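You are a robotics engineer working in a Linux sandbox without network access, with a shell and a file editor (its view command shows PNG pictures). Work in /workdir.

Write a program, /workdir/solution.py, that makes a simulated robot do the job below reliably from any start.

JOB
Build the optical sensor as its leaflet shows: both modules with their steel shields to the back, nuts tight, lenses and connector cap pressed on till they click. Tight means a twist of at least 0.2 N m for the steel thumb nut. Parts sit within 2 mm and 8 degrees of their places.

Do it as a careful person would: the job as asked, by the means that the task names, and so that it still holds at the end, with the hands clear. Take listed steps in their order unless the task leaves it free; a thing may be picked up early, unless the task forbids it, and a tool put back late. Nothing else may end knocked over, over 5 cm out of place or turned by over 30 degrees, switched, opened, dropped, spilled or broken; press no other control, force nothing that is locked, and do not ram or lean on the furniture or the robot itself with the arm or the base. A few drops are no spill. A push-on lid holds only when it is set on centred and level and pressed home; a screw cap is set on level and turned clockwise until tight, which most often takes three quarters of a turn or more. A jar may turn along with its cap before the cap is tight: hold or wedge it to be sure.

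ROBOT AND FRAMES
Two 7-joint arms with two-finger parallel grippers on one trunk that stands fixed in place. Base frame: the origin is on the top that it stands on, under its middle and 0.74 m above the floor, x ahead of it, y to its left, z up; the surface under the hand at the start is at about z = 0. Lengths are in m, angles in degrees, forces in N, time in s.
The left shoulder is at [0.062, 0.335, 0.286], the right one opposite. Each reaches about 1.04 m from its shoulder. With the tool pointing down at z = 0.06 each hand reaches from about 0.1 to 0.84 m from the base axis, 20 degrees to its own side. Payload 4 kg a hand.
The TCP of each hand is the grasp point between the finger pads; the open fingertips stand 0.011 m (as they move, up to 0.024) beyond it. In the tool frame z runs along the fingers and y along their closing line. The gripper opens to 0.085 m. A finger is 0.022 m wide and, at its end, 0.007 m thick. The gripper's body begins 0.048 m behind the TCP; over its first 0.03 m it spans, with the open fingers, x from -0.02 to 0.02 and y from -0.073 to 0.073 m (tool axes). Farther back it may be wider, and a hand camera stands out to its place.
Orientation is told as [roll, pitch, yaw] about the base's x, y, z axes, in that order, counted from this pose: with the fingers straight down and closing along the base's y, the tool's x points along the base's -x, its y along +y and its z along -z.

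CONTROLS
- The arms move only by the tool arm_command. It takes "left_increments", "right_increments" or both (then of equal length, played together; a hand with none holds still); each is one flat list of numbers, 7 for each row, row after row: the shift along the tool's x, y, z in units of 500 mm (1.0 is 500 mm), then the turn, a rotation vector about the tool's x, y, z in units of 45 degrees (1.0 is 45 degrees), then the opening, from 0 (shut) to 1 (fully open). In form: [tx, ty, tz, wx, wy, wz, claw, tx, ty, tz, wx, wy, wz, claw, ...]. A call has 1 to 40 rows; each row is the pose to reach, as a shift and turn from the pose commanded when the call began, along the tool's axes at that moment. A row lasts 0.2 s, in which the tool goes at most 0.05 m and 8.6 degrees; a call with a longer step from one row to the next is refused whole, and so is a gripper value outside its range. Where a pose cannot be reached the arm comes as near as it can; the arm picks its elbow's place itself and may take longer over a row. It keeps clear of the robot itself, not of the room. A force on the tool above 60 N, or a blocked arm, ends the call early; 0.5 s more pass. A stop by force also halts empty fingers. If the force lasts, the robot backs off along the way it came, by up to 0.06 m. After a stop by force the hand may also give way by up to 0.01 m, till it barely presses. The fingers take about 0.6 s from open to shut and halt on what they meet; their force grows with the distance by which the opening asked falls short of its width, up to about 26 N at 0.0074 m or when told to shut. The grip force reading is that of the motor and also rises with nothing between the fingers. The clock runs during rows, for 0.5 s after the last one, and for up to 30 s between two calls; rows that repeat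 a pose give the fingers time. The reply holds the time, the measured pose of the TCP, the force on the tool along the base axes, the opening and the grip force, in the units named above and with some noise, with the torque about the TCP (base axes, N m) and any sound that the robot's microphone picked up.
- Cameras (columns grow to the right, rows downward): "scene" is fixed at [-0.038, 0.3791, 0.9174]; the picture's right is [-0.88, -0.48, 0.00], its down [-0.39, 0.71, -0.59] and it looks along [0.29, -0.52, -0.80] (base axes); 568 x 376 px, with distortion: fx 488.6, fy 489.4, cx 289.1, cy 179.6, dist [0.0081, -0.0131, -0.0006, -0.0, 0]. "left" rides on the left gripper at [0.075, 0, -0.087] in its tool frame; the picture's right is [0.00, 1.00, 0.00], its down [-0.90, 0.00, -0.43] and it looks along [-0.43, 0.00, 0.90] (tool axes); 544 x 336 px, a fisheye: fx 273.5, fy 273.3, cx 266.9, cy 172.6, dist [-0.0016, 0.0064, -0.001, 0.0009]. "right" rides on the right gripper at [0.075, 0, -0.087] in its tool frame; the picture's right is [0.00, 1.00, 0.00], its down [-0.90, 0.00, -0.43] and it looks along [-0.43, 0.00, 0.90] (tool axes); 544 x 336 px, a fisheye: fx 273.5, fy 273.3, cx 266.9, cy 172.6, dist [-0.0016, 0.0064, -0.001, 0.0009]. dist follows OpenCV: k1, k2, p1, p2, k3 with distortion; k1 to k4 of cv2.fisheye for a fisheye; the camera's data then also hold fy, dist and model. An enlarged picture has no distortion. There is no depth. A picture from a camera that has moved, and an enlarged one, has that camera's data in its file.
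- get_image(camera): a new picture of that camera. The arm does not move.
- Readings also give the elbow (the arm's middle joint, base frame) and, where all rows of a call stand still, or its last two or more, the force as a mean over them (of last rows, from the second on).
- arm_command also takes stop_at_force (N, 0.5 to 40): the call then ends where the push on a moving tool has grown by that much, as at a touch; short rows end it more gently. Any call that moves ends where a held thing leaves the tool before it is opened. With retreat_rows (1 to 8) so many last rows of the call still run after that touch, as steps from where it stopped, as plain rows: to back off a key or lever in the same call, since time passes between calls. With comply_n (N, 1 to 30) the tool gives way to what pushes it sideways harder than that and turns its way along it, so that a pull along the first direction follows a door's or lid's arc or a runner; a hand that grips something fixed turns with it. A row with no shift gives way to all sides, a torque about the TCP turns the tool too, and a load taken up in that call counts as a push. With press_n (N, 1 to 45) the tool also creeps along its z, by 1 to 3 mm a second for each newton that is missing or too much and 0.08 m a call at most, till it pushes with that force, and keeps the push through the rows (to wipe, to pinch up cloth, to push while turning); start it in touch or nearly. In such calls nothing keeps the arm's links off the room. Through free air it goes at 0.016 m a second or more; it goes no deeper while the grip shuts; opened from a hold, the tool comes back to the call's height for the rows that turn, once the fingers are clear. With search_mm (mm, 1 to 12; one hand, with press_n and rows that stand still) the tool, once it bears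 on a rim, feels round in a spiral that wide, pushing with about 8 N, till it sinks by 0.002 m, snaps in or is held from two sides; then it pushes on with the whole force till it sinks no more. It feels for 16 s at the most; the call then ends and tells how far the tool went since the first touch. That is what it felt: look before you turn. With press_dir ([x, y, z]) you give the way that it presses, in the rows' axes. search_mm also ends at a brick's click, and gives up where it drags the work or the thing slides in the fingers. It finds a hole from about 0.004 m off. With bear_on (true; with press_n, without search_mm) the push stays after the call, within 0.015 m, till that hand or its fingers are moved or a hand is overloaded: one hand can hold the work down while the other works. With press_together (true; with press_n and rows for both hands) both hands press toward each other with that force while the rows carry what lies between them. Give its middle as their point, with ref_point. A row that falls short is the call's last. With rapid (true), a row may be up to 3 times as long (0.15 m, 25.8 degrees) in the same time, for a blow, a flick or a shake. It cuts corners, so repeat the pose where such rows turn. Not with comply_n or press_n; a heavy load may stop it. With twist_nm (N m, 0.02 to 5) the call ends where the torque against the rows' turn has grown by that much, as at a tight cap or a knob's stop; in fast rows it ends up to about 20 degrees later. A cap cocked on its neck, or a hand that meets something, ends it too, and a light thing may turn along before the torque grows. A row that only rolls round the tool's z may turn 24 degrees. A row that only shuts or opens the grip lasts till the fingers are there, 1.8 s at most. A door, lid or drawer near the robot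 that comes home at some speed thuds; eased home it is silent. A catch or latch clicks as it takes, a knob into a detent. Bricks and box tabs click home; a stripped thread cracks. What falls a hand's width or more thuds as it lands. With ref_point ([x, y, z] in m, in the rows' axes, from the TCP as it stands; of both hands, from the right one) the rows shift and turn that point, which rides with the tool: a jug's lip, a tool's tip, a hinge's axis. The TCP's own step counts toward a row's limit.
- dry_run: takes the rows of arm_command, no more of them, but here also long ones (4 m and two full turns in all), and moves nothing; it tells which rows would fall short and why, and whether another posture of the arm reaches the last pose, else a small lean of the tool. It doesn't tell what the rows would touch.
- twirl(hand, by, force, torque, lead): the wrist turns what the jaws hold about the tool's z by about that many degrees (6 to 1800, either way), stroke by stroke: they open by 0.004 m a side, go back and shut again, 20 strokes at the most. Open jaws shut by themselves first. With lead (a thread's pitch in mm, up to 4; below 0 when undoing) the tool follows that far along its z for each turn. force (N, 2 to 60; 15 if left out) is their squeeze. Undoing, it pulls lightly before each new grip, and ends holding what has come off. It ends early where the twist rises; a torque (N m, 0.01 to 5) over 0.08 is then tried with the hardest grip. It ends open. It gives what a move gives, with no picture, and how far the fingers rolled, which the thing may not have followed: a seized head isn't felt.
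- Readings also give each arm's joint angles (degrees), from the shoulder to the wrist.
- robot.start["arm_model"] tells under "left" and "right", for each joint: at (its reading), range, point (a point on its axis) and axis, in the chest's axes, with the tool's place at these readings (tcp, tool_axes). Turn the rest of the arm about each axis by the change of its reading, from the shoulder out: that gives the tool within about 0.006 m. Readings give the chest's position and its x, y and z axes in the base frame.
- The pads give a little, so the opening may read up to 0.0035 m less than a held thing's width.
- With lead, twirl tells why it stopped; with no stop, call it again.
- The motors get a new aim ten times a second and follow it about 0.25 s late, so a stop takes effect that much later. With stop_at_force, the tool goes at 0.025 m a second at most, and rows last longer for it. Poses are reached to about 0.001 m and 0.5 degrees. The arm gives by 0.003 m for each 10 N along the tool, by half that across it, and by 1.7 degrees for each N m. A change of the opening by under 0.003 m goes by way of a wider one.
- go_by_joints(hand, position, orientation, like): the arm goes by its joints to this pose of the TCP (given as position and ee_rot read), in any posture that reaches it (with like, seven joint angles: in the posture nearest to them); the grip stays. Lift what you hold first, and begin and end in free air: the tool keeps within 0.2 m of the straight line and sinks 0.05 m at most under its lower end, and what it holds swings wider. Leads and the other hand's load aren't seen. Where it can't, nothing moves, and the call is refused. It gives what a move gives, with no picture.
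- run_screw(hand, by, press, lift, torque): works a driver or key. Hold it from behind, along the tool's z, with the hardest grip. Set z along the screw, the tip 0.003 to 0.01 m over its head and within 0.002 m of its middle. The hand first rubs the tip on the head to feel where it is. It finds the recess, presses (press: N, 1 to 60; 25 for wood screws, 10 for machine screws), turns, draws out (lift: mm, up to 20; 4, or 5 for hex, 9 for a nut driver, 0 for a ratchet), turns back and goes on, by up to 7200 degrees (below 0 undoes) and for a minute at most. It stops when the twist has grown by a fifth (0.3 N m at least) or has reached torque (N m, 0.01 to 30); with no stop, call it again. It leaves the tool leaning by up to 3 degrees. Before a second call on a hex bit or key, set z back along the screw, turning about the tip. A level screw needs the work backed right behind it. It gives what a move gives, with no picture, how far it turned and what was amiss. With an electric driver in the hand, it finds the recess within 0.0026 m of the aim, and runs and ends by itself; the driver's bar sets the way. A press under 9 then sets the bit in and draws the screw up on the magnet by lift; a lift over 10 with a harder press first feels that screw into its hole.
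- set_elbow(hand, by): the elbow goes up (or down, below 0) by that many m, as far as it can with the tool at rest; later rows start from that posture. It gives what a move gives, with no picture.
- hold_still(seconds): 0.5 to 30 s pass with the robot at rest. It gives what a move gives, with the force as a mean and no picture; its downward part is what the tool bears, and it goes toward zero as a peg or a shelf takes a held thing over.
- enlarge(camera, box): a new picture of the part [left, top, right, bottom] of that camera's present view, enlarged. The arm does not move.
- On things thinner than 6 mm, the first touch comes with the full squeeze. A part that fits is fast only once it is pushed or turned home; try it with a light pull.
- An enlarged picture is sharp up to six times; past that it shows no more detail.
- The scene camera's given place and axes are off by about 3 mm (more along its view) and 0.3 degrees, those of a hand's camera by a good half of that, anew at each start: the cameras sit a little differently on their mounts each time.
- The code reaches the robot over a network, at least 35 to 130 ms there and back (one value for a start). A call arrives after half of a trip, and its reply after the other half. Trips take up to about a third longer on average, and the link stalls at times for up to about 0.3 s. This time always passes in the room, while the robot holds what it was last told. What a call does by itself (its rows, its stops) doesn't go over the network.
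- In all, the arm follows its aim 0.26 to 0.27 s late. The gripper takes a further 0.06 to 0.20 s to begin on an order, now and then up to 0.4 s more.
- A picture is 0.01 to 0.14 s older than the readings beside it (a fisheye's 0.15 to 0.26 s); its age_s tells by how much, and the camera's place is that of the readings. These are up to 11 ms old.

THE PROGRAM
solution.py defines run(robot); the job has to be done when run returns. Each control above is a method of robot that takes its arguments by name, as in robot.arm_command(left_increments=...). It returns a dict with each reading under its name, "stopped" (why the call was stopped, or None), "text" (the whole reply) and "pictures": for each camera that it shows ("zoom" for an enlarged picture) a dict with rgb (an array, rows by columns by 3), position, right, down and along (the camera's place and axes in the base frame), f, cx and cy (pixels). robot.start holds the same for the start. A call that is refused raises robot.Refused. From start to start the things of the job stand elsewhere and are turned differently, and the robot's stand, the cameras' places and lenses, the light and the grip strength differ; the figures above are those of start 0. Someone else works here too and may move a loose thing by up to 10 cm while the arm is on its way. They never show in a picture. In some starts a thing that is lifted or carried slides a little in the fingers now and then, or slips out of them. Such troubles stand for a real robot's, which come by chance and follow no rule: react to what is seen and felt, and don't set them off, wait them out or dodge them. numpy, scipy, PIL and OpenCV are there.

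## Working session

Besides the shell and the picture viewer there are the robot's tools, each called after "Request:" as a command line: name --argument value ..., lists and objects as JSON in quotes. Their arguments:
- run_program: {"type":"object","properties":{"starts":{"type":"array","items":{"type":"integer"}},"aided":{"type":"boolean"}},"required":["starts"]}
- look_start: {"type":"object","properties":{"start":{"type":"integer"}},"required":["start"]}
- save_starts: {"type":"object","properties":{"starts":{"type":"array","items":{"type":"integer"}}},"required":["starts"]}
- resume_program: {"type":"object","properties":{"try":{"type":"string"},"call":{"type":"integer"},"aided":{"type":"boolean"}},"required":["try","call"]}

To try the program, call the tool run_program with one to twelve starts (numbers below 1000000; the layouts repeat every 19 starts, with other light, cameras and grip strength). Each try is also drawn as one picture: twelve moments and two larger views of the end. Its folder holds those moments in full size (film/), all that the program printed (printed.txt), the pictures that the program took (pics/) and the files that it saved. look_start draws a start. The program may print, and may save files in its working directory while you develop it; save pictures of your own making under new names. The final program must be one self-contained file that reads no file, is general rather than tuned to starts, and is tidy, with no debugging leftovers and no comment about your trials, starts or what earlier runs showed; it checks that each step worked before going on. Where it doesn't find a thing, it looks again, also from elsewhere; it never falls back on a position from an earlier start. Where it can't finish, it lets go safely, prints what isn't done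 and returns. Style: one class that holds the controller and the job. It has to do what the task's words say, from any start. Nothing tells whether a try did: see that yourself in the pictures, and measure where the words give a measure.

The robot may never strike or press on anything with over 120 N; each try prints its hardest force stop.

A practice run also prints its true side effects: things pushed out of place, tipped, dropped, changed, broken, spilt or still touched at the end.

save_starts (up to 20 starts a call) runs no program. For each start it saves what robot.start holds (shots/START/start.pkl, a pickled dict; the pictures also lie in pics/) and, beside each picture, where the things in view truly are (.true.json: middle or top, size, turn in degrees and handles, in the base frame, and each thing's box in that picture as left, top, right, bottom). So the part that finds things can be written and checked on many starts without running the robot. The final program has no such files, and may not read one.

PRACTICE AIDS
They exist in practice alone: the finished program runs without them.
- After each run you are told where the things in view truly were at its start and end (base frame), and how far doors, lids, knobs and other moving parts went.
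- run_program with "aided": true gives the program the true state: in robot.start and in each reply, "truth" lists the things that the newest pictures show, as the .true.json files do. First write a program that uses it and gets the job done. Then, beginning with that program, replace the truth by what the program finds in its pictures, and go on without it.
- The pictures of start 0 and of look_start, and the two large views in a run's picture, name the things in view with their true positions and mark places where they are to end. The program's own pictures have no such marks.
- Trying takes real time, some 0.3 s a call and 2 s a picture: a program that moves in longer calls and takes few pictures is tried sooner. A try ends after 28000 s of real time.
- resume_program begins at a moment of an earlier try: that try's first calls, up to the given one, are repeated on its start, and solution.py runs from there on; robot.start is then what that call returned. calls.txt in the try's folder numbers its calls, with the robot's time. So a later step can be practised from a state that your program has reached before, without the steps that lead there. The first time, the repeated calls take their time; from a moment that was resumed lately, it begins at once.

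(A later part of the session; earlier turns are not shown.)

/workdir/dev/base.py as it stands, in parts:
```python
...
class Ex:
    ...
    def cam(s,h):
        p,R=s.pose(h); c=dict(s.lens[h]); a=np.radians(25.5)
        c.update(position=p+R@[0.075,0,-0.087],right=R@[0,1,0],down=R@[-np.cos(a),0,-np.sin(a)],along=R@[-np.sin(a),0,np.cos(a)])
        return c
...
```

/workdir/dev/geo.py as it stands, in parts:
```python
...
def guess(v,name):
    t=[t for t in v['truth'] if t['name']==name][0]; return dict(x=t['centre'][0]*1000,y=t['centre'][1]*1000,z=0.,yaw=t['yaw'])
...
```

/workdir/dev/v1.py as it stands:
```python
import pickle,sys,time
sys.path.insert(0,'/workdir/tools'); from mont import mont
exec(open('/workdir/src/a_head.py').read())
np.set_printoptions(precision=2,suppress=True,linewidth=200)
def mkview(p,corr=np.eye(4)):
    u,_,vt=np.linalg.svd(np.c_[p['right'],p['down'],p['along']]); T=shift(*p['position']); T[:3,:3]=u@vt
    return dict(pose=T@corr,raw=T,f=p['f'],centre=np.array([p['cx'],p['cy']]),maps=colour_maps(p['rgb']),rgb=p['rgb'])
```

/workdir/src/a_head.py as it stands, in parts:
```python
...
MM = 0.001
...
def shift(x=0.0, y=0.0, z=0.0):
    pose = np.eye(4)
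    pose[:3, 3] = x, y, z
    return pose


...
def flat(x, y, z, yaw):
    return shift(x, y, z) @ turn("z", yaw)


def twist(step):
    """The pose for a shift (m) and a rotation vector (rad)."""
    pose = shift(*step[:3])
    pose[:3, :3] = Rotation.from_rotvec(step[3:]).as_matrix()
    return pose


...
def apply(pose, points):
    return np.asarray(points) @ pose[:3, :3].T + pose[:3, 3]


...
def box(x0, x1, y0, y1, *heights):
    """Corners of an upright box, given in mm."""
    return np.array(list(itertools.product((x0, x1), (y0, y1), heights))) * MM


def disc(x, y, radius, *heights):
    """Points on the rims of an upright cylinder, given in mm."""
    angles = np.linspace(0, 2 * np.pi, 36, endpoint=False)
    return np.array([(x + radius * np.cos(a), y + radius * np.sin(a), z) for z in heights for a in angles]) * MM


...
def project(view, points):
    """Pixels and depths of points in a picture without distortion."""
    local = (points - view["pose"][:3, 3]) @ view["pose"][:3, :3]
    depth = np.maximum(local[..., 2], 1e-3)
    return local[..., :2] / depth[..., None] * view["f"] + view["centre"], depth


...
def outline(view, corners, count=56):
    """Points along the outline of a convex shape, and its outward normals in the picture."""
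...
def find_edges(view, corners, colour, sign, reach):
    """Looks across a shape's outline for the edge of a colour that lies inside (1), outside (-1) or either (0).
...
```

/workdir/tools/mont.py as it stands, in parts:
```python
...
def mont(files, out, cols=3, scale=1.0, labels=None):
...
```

View /workdir/out/m1.png

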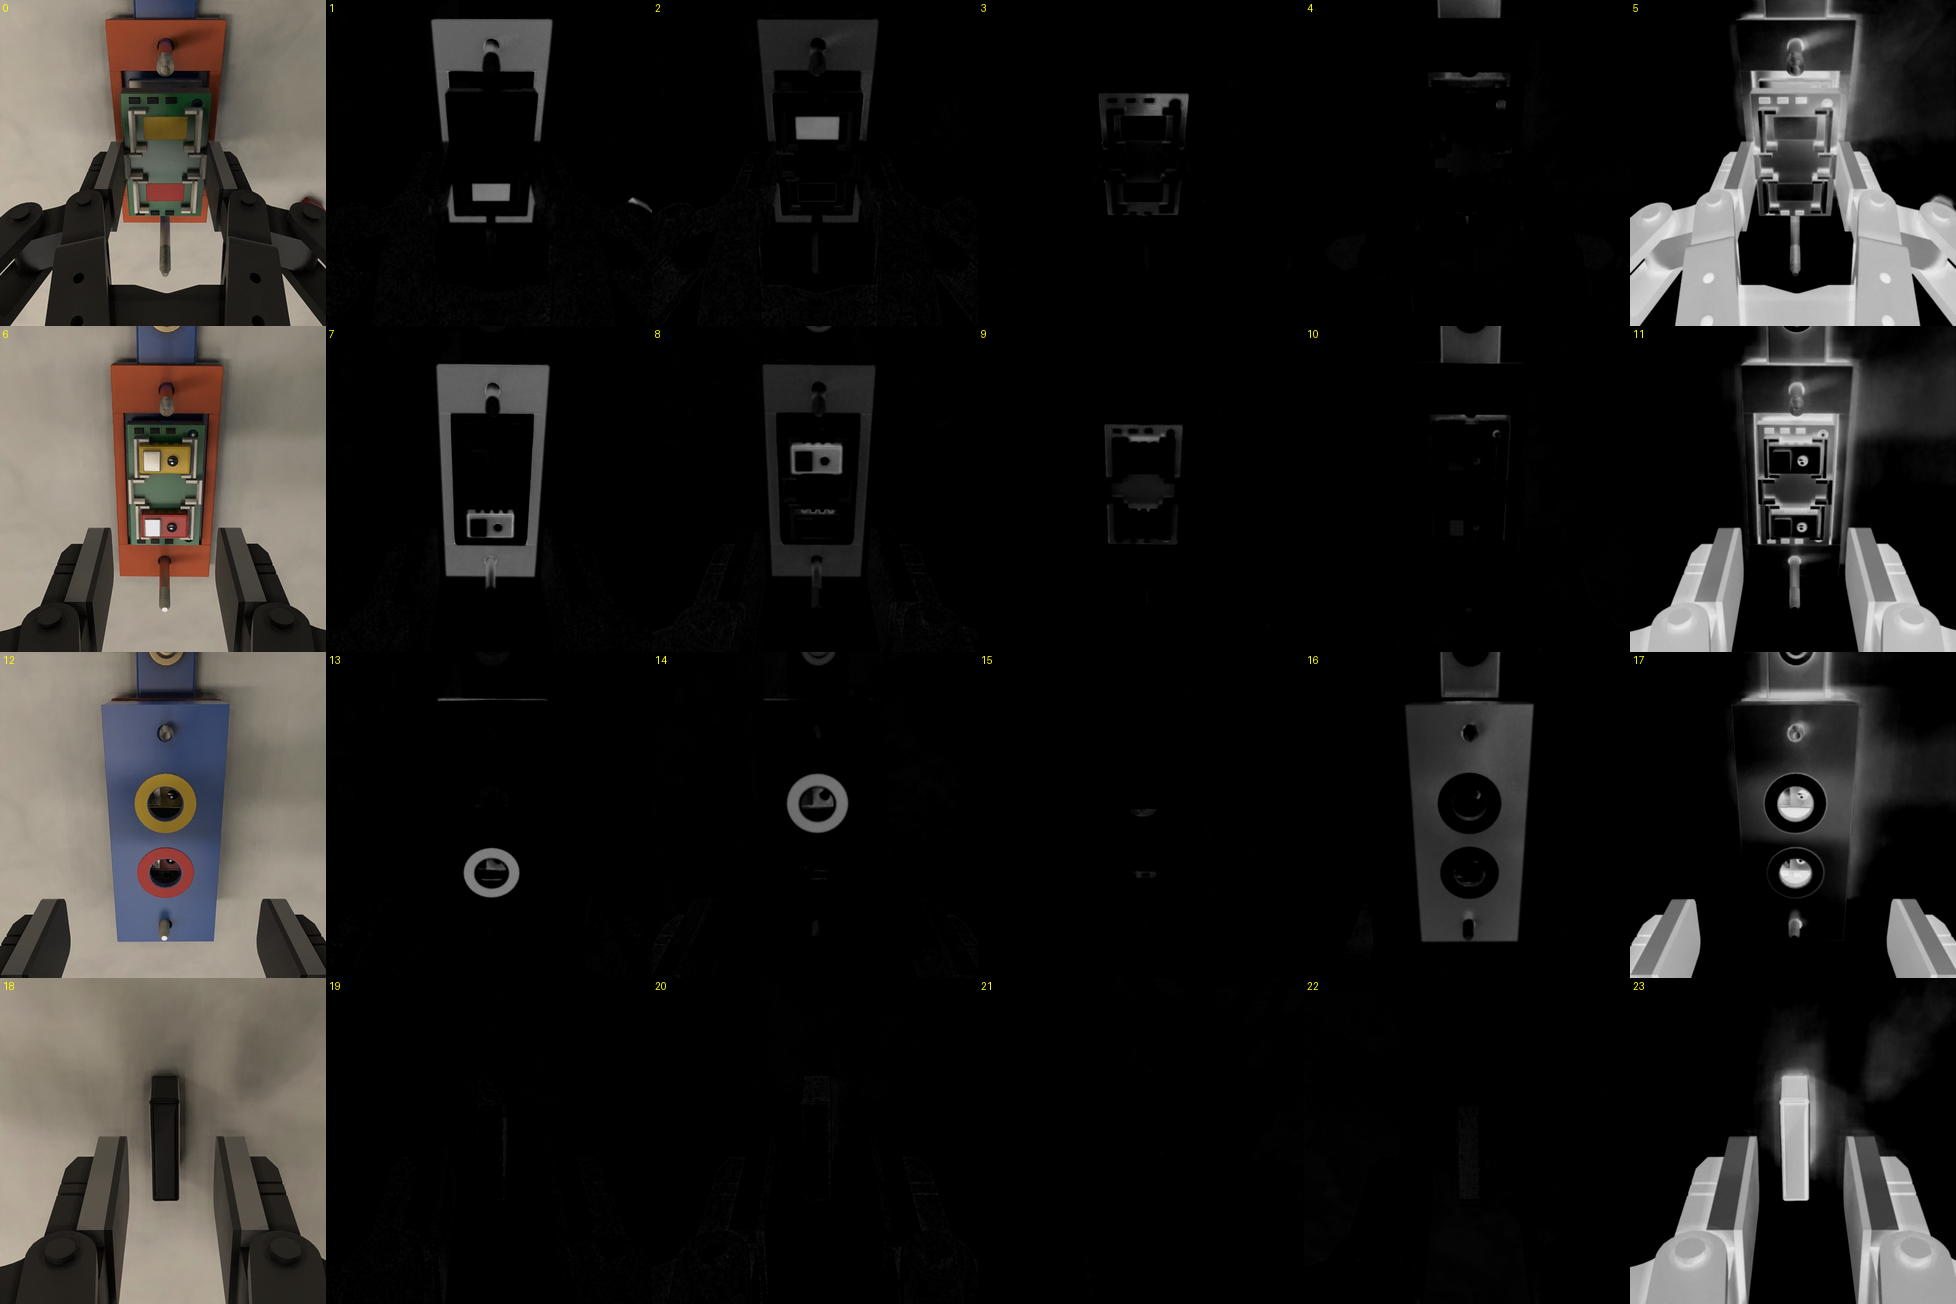

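```bash
cd /workdir; cat >> src/a_head.py <<'E'


LYING = np.array([0.05, 0.05, 1e-5, 1e-5, 1e-5, 1.0])
EDGE_CONTRAST = {"light": 0.03, "black": 0.08}
EDGE_NOISE = 0.4 * MM


def edge_equations(view, marks, pose, reach):
    """Weighted rows that tell how a part's marks would have to move to lie on the picture's edges, and a score."""
    rows, scores = [], []
    for corners, colour, sign in marks:
        points, ways, offset, contrast, pixel = find_edges(view, apply(pose, corners), colour, sign, reach)
        seen = contrast > EDGE_CONTRAST.get(colour, 0.05)
        weight = np.sqrt(seen / (1 + (offset / max(reach / 3, 0.7 * pixel)) ** 2) / 4) / max(EDGE_NOISE, pixel)
        rows.append(np.c_[ways, np.cross(points, ways), offset] * weight[:, None])
        scores.append(np.mean(seen & (np.abs(offset) < max(0.6 * MM, 1.1 * pixel))))
    return np.vstack(rows), np.mean(scores)


def about(rows, pose):
    """The rows' left sides for a shift and turn in a pose's own axes."""
    axes, origin = pose[:3, :3], pose[:3, 3]
    return np.c_[rows[:, :3] @ axes, (rows[:, 3:6] - np.cross(origin, rows[:, :3])) @ axes]


def fit(view, marks, guess, freedom=LYING, reaches=(5, 4, 2.5, 1.5, 1, 1), axes=None):
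    """Moves a part from a guessed pose till its marks lie on the picture's edges; gives the pose and a score.

    freedom holds the likely errors of the guess, along and about the given axes (else the upright ones).
    """
    axes = shift(*guess[:3, 3]) if axes is None else axes
    state = np.zeros(6)
    for reach in reaches:
        pose = axes @ twist(state) @ np.linalg.inv(axes) @ guess
        rows, score = edge_equations(view, marks, pose, reach * MM)
        left = about(rows, axes @ shift(*state[:3]))
        state += np.linalg.solve(left.T @ left + np.diag(freedom ** -2), left.T @ rows[:, 6] - state / freedom ** 2)
    return axes @ twist(state) @ np.linalg.inv(axes) @ guess, score
E
cat >> dev/v1.py <<'E'
from scipy.optimize import least_squares
def draw(v,marks,pose,im=None,k=1.5,col=(0,255,255)):
    if im is None: im=cv2.resize(v['rgb'],None,fx=k,fy=k,interpolation=cv2.INTER_CUBIC)
    for c,_,_ in marks:
        for u in np.round((project(v,outline(v,apply(pose,c),150)[0])[0]+.5)*k-.5).astype(int):
            if 0<=u[0]<im.shape[1] and 0<=u[1]<im.shape[0]: im[u[1],u[0]]=col
    return im
def tune(groups,P,free,cam=None,its=(3,2,1.5,1,1),show=None,cols=4):
    """groups: (views, shapes(P), [x,y,z,yaw] mm/deg). cam: 6 numbers (mm, deg); 'c0'.. in free makes them free"""
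    P=dict(P); names=list(free)
    for i,g in enumerate(groups):
        for k,val in zip('xyzw',g[2]): P.setdefault(f'{k}_{i}',val)
        names+=[f'{k}_{i}' for k in 'xyw']
    for i in range(6): P.setdefault(f'c{i}',0. if cam is None else cam[i])
    def setup(P):
        K=twist(np.r_[[P[f'c{i}']*MM for i in range(3)],np.radians([P[f'c{i}'] for i in range(3,6)])])
        for i,(vs,sh,_) in enumerate(groups):
            T=flat(P[f'x_{i}']*MM,P[f'y_{i}']*MM,P[f'z_{i}']*MM,P[f'w_{i}']); S=sh(P)
            for v in vs: v['pose']=v['raw']@K; yield v,S,T
    def res(P,reach):
        o=[];w=[]
        for v,S,T in setup(P):
            for c,col,sg in S:
                _,_,off,con,px=find_edges(v,apply(T,c),col,sg,reach*MM); o.append(off/MM); w.append(con>EDGE_CONTRAST.get(col,0.05))
        return np.concatenate(o),np.concatenate(w)
    for reach in its:
        r,w=res(P,reach); J=[]
        for n in names:
            d=0.02 if n[0]=='c' and n[1:] in '345' else 0.1
            a=(res({**P,n:P[n]+d},reach)[0]-res({**P,n:P[n]-d},reach)[0]); w&=np.abs(a)<0.5; J.append(a/2/d)
        J=np.array(J).T; W=w/(1+(r/(reach/5))**2)
        dx=np.linalg.solve(J.T@(J*W[:,None])+np.eye(len(names))*0.02,-J.T@(r*W))
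        for n,d in zip(names,dx): P[n]+=d
    r,w=res(P,1); print({n:round(float(P[n]),2) for n in names},'mad',round(np.median(np.abs(r[w])),3),'seen',round(w.mean(),2))
    if show: mont([draw(v,S,T) for j,(v,S,T) in enumerate(setup(P)) if j in show],'/workdir/out/m1.png',cols,0.6)
    return P
def tr(l,name,z=0,dx=0):
    t=[t for t in l['truth'] if name in t['name']][0]; y=np.radians(t['yaw'])
    return [t['centre'][0]*1000+dx*np.cos(y),t['centre'][1]*1000+dx*np.sin(y),z,t['yaw']]
def base_sh(P): return [(box(-P['bl'],P['bl'],-P['bw'],P['bw'],P['b0'],P['b1']),'blue',1),(box(55,P['tl'],-P['tw'],P['tw'],P['b0'],P['b1']),'blue',1),(box(-P['pl'],P['pl'],-P['pw'],P['pw'],8,P['pz']),'blue',-1),(np.r_[disc(P['cx'],0,P['cr'],8,P['cz']),disc(P['cx'],0,P['pr'],P['ph'])],'blue',-1)]
def hood_sh(P): return [(box(-P['hl'],P['hl'],-P['hw'],P['hw'],P['h0'],P['hz']),'blue',1),(disc(-P['rx'],0,P['rr'],P['rz']),'red',1),(disc(P['rx'],0,P['rr'],P['rz']),'yellow',1)]
def gask_sh(P): return [(box(-P['gl'],P['gl'],-P['gw'],P['gw'],P['g0'],P['gz']),'orange',1),(box(-P['wl'],P['wl'],-P['ww'],P['ww'],P['wz']),'orange',-1),(disc(-52,0,P['gr'],P['wz']),'orange',-1),(disc(52,0,P['gr'],P['wz']),'orange',-1)]
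def board_sh(P): return [(box(-P['ol'],P['ol'],-P['ow'],P['ow'],P['oz']),'green',1),(box(-P['ax']-P['al'],-P['ax']+P['al'],-P['aw'],P['aw'],P['az']),'red',1),(box(P['ax']-P['al'],P['ax']+P['al'],-P['aw'],P['aw'],P['az']),'yellow',1)]
P0=dict(bl=63.8,bw=27.8,b0=2,b1=7.8,tl=103,tw=15,pl=35,pw=19,pz=12,cx=88,cr=9.1,cz=11.4,pr=6,ph=20,hl=64,hw=28,h0=0,hz=30,rx=19,rr=15.1,rz=30.1,gl=64,gw=28,g0=0,gz=5,wl=38,ww=22,wz=5,gr=3.6,ol=36,ow=20,oz=8,ax=19,al=6,aw=10,az=8)
E
cat > /tmp/t.py <<'E'
exec(open('/workdir/dev/v1.py').read())
L=pickle.load(open('runs/006_start9/e3.pkl','rb')); V=[mkview(l['pic']) for l in L]
C=['c%d'%i for i in range(6)]
P=tune([(V[0:13],base_sh,tr(L[0],'base',0,-19.5)),(V[27:31],hood_sh,tr(L[27],'hood'))],P0,C+'bl bw b0 b1 tl tw pl pw pz cx cr cz pr ph hl hw h0 hz rx rr rz'.split(),its=(4,3,2,1.5,1,1))
print([round(P[c],3) for c in C])
P=tune([(V[31:36],board_sh,tr(L[31],'board')),(V[36:40],gask_sh,tr(L[36],'orange',10))],P0,C+'gl gw g0 wl ww gr ol ow oz ax al aw az'.split(),its=(4,3,2,1.5,1,1),show=[0,1,2,3,5,6,7,8])
print([round(P[c],3) for c in C])
E
time python3 /tmp/t.py
```

```text
{'c0': 1.07, 'c1': -0.92, 'c2': 0.51, 'c3': -0.08, 'c4': 0.02, 'c5': -0.06, 'bl': 63.63, 'bw': 27.6, 'b0': 0.55, 'b1': 6.07, 'tl': 102.55, 'tw': 14.49, 'pl': 34.94, 'pw': 18.98, 'pz': 10.73, 'cx': 88.16, 'cr': 9.15, 'cz': 10.77, 'pr': 5.28, 'ph': 19.23, 'hl': 64.01, 'hw': 27.98, 'h0': -0.06, 'hz': 28.53, 'rx': 19.06, 'rr': 14.88, 'rz': 28.93, 'x_0': 252.44, 'y_0': -175.02, 'w_0': -94.24, 'x_1': 467.52, 'y_1': -35.75, 'w_1': -94.58} mad 0.123 seen 0.76
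[np.float64(1.07), np.float64(-0.922), np.float64(0.514), np.float64(-0.078), np.float64(0.018), np.float64(-0.057)]
{'c0': -0.54, 'c1': -1.32, 'c2': -2.83, 'c3': -0.19, 'c4': 0.03, 'c5': 0.31, 'gl': 64.12, 'gw': 28.15, 'g0': 4.46, 'wl': 39.55, 'ww': 21.65, 'gr': 3.12, 'ol': 36.02, 'ow': 20.02, 'oz': 8.58, 'ax': 19.03, 'al': 5.98, 'aw': 9.98, 'az': 8.96, 'x_0': 413.2, 'y_0': 176.37, 'w_0': 69.69, 'x_1': 298.67, 'y_1': 203.36, 'w_1': -82.62} mad 0.106 seen 0.98
[np.float64(-0.543), np.float64(-1.322), np.float64(-2.832), np.float64(-0.186), np.float64(0.029), np.float64(0.31)]
real	0m35.714s
user	0m35.548s
sys	0m1.009s
```

View /workdir/out/m1.png

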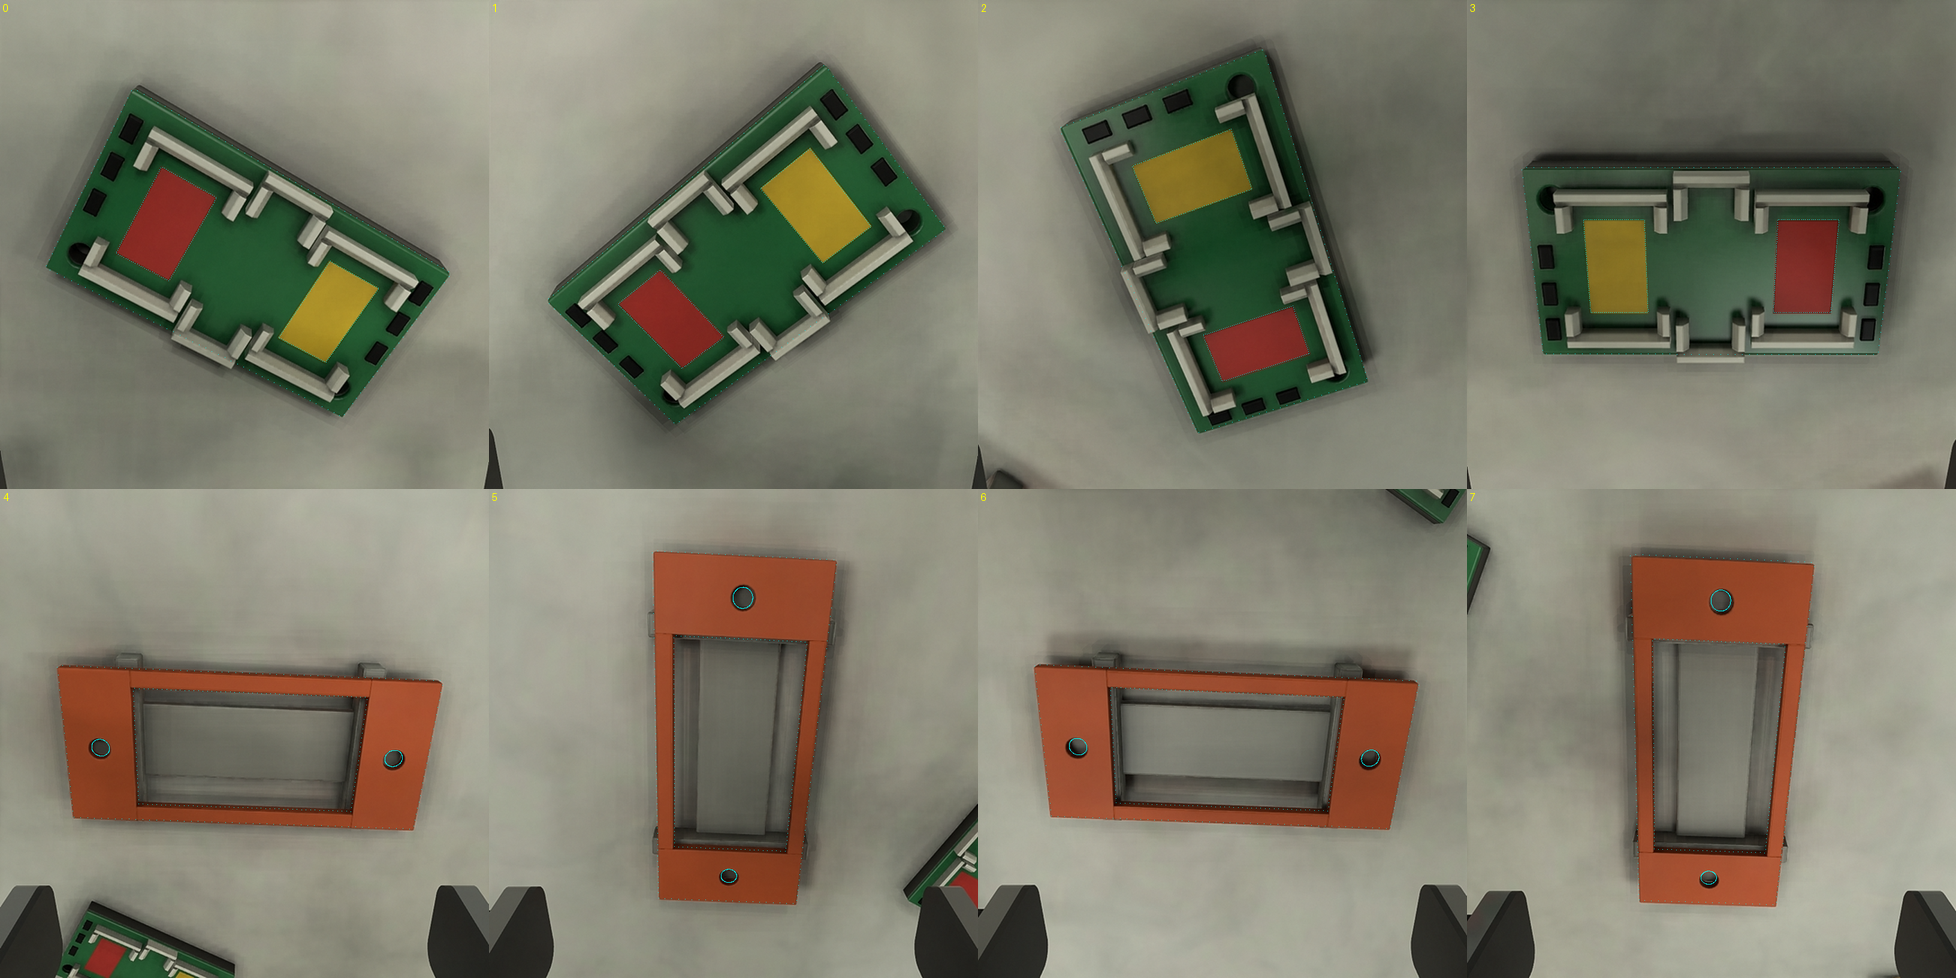

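```bash
cd /workdir; cat >> dev/v1.py <<'E'
P0.update(bl=63.7,bw=27.7,b0=1.5,b1=7.6,tl=102.7,tw=14.7,pz=12,cz=12,ph=20,pr=5.5,rr=15,rz=30.2,az=8.3)
def gask_sh(P): return [(box(-P['gl'],P['gl'],-P['gw'],P['gw'],P['g0'],P['gz']),'orange',1)]
def mod_sh(P,c='red'): return [(box(-P['ml'],P['ml'],-P['mw'],P['mw'],P['m0'],P['mz']),c,1),(box(-P['sl'],P['sl'],P['s0'],P['s1'],P['mz'],P['sz']),c,-1),(disc(0,P['dy'],P['dr'],P['dz']),c,-1)]
def baf_sh(P): return [(box(-P['fl'],P['fl'],-P['fw'],P['fw'],P['f0'],P['fz']),'black',1)]
def bar_sh(P,c='red'): return [(disc(0,0,P['lr'],P['l0'],P['lz']),c,1),(disc(0,0,P['li'],P['lh']),c,-1)]
def cap_sh(P): return [(disc(0,0,P['kr'],P['k0'],P['kz']),'black',1)]
def nut_sh(P): return [(disc(0,0,P['nr'],P['nz']),'light',0),(disc(0,0,P['ni'],P['nz']),'light',0)]
P0.update(ml=7.4,mw=12.9,m0=1,mz=7,sl=5.7,s0=2,s1=11.2,sz=8.5,dy=-4,dr=2.75,dz=7.3,fl=4,fw=16.5,f0=0.5,fz=16.5,lr=11.8,l0=3,lz=17,li=9,lh=17.5,kr=9.7,k0=1,kz=16,nr=12,nz=15,ni=3.8)
E
cat > /tmp/t.py <<'E'
exec(open('/workdir/dev/v1.py').read())
L=pickle.load(open('runs/006_start9/e3.pkl','rb')); V=[mkview(l['pic']) for l in L]
C=['c%d'%i for i in range(6)]
P=tune([(V[0:13],base_sh,tr(L[0],'base',0,-19.5)),(V[27:31],hood_sh,tr(L[27],'hood'))],P0,C+'b0 b1 cr pr ph h0'.split(),its=(4,2,1,1))
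cl=[P[c] for c in C]
P=tune([(V[31:36],board_sh,tr(L[31],'board')),(V[36:40],gask_sh,tr(L[36],'orange',10))],P0,C+'g0 gl gw az'.split(),its=(4,2,1,1))
cr=[P[c] for c in C]
ims=[]
for vs,sh,t,fr,cam in ((V[13:17],mod_sh,tr(L[13],'red emit'),'ml mw m0 mz sl s0 s1 sz dy dr dz',cl),(V[17:21],baf_sh,tr(L[17],'baffle'),'fl fw f0 fz',cl),(V[21:24],bar_sh,tr(L[21],'red lens'),'lr l0 lz li lh',cl),(V[24:27],cap_sh,tr(L[24],'cap'),'kr k0 kz',cl),(V[40:43],nut_sh,[358,26,0,0],'nr nz ni',cr)):
    P=tune([(vs,sh,t)],P0,fr.split(),cam=cam,its=(2,1.5,1,1,1))
    ims+=[draw(v,sh(P),flat(P['x_0']*MM,P['y_0']*MM,0,P['w_0']),k=1)[122:422,122:422] for v in vs]
mont(ims,'out/m1.png',6,1.05)
E
time python3 /tmp/t.py
```

```text
{'c0': 0.95, 'c1': -0.53, 'c2': -0.56, 'c3': -0.1, 'c4': 0.04, 'c5': -0.01, 'b0': 1.07, 'b1': 6.69, 'cr': 9.05, 'pr': 5.71, 'ph': 19.76, 'h0': 1.1, 'x_0': 252.4, 'y_0': -175.09, 'w_0': -94.24, 'x_1': 467.51, 'y_1': -35.8, 'w_1': -94.64} mad 0.175 seen 0.75
{'c0': -0.43, 'c1': -0.98, 'c2': -2.11, 'c3': 0.06, 'c4': 0.0, 'c5': 0.1, 'g0': 1.73, 'gl': 63.95, 'gw': 27.89, 'az': 8.32, 'x_0': 413.19, 'y_0': 176.37, 'w_0': 69.87, 'x_1': 298.64, 'y_1': 203.53, 'w_1': -82.48} mad 0.067 seen 0.97
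{'ml': 7.01, 'mw': 12.52, 'm0': 3.23, 'mz': 6.6, 'sl': 5.53, 's0': 2.25, 's1': 10.98, 'sz': 8.24, 'dy': -4.1, 'dr': 2.79, 'dz': 7.56, 'x_0': 227.2, 'y_0': -43.36, 'w_0': 120.46} mad 0.122 seen 1.0
{'fl': 3.63, 'fw': 16.29, 'f0': -2.02, 'fz': 15.16, 'x_0': 324.28, 'y_0': -155.55, 'w_0': 133.15} mad 0.128 seen 0.87
{'lr': 11.74, 'l0': 2.31, 'lz': 15.54, 'li': 9.02, 'lh': 16.94, 'x_0': 354.24, 'y_0': -99.28, 'w_0': 148.03} mad 0.127 seen 1.0
{'kr': 9.53, 'k0': -0.87, 'kz': 14.31, 'x_0': 391.52, 'y_0': -145.69, 'w_0': -175.68} mad 0.099 seen 0.99
{'nr': 11.88, 'nz': 16.04, 'ni': 3.63, 'x_0': 357.54, 'y_0': 26.61, 'w_0': -0.68} mad 0.171 seen 0.99
real	0m15.850s
user	0m14.973s
sys	0m1.186s
```

View /workdir/out/m1.png

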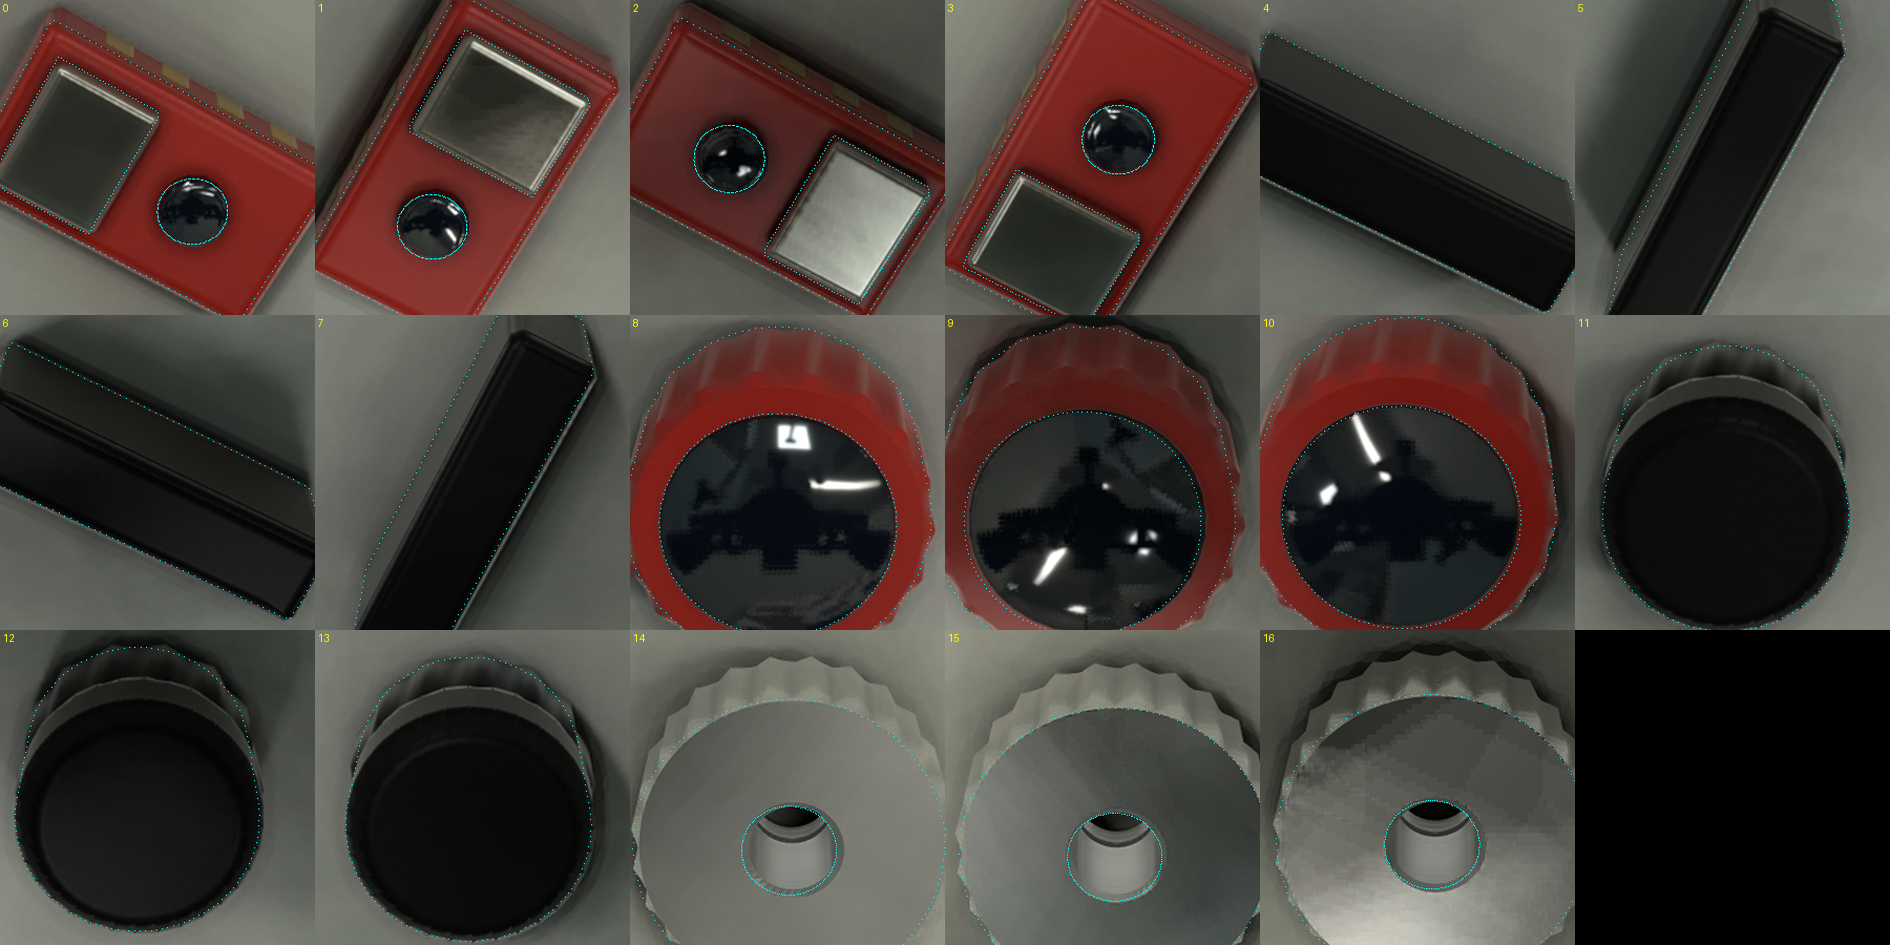

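```bash
cd /workdir; python3 - <<'E'
s=open('dev/v1.py').read()
s=s.replace("P[f'z_{i}']*MM,","(P[f'z_{i}']+P.get('Z',0))*MM,").replace("for v in vs: v['pose']=v['raw']@K; yield v,S,T","for v in vs: v['pose']=v['raw']@K; v['f']=v['f0']*(1+P.get('df',0)/100); yield v,S,T").replace("raw=T,","raw=T,f0=p['f'],")
s+="P0.update(Z=0.,df=0.)\n"
open('dev/v1.py','w').write(s)
E
cat > /tmp/t.py <<'E'
exec(open('/workdir/dev/v1.py').read())
L=pickle.load(open('runs/006_start9/e3.pkl','rb')); V=[mkview(l['pic']) for l in L]
C=['c%d'%i for i in range(6)]
for j in list(range(13))+list(range(27,31)): print(j,V[j]['raw'][:3,3]*1000,V[j]['raw'][:3,2],round(V[j]['f']))
def bsh(P): return base_sh(P)[2:]
def hsh(P): return hood_sh(P)[1:]
for fr in ([],['Z'],['df'],['Z','df']):
    P=tune([(V[0:13],bsh,[252.4,-175.1,0,-94.24]),(V[27:31],hsh,[467.5,-35.8,0,-94.6])],P0,C+fr,cam=[1,-.7,0,-.1,0,0],its=(1.5,1,1,1))
E
time python3 /tmp/t.py
```

```text
0 [ 195.8 -148.3  223. ] [ 0.33 -0.28 -0.9 ] 458
1 [ 183.5 -217.9  225.2] [ 0.41  0.14 -0.9 ] 461
2 [ 238.  -264.7  224.7] [ 0.08  0.43 -0.9 ] 457
3 [ 305.7 -240.3  224.8] [-0.33  0.28 -0.9 ] 458
4 [ 317.7 -170.6  225.8] [-0.4  -0.15 -0.9 ] 462
5 [ 264.  -124.8  224.8] [-0.07 -0.42 -0.9 ] 459
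6 [ 192.3 -224.8  188.6] [ 0.41 -0.14 -0.9 ] 1098
7 [ 247.4 -302.4  187.4] [ 0.    0.43 -0.9 ] 1088
8 [ 305.1 -245.5  187.6] [-0.43  0.   -0.9 ] 1088
9 [ 195.8 -144.3  188.3] [ 0.43  0.   -0.9 ] 1097
10 [ 311.6 -145.8  187.6] [-0.43  0.   -0.9 ] 1096
11 [  97.2 -184.3  184.9] [ 0.77 -0.05 -0.64] 492
12 [ 406.  -206.7  183. ] [-0.77  0.06 -0.64] 492
27 [401.6 -23.6 203.1] [ 0.43 -0.07 -0.9 ] 634
28 [424.5 -87.8 203.6] [ 0.28  0.33 -0.9 ] 635
29 [491.7 -99.2 203. ] [-0.15  0.4  -0.9 ] 634
30 [480.2  31.1 202.6] [-0.08 -0.42 -0.9 ] 634
{'c0': 1.04, 'c1': -0.56, 'c2': -0.55, 'c3': -0.11, 'c4': 0.02, 'c5': -0.01, 'x_0': 252.43, 'y_0': -175.19, 'w_0': -94.26, 'x_1': 467.5, 'y_1': -35.78, 'w_1': -94.65} mad 0.165 seen 0.82
{'c0': 1.07, 'c1': -0.61, 'c2': -0.37, 'c3': -0.1, 'c4': 0.01, 'c5': -0.01, 'Z': -0.22, 'x_0': 252.43, 'y_0': -175.19, 'w_0': -94.26, 'x_1': 467.49, 'y_1': -35.78, 'w_1': -94.64} mad 0.161 seen 0.81
{'c0': 1.06, 'c1': -0.56, 'c2': -0.09, 'c3': -0.11, 'c4': 0.01, 'c5': -0.02, 'df': -0.23, 'x_0': 252.43, 'y_0': -175.19, 'w_0': -94.26, 'x_1': 467.5, 'y_1': -35.78, 'w_1': -94.64} mad 0.165 seen 0.82
{'c0': 1.06, 'c1': -0.57, 'c2': -0.1, 'c3': -0.09, 'c4': 0.01, 'c5': -0.0, 'Z': -0.16, 'df': -0.16, 'x_0': 252.43, 'y_0': -175.19, 'w_0': -94.27, 'x_1': 467.5, 'y_1': -35.78, 'w_1': -94.65} mad 0.163 seen 0.82
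real	0m14.026s
user	0m13.148s
sys	0m0.916s
```

```bash
cd /workdir; cat > /tmp/t.py <<'E'
exec(open('/workdir/dev/v1.py').read())
from scipy.optimize import minimize
D=[]
for s in (9,5,16):
    l=pickle.load(open(f'runs/009_start{s}/e5.pkl','rb'))[1]; t=[t for t in l['truth'] if 'leaflet' in t['name']][0]
    D.append((mkview(l['pic']),flat(*t['centre'][:2],0,t['yaw'])))
def rect(v,T,lean,y0,k=2):
    U,S=np.meshgrid(np.arange(-220,220,1/k),np.arange(310,-10,-1/k))
    P=np.stack([U,y0+S*np.sin(np.radians(lean)),S*np.cos(np.radians(lean))],-1)*MM
    uv=np.float32(project(v,apply(T,P))[0]); return cv2.remap(v['rgb'],uv[...,0],uv[...,1],cv2.INTER_LINEAR)
def cost(x):
    ims=[cv2.GaussianBlur(rect(v,T,*x,k=.5).astype(np.float32),(0,0),1.2)[15:-10,60:-10] for v,T in D]
    ims=[(i[...,2]-i[...,0]) for i in ims]; ims=[(i-i.mean())/i.std() for i in ims]
    return -(np.mean(ims[0]*ims[1])+np.mean(ims[1]*ims[2])+np.mean(ims[0]*ims[2]))
o=minimize(cost,[28,-96],method='Nelder-Mead',options=dict(xatol=.1,fatol=1e-4)); print(o.x,o.fun)
ims=[]
for v,T in D[1:]:
    im=rect(v,T,*o.x)
    for u in range(-200,220,20):
        for s in range(0,310,20): cv2.circle(im,((u+220)*2,(310-s)*2),2 if u%100==0 and s%100==0 else 1,(255,0,255),-1)
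    ims.append(im)
mont(ims,'out/m1.png',2,1.1)
E
python3 /tmp/t.py
```

```text
[  28.71 -106.23] -1.5057494640350342
```

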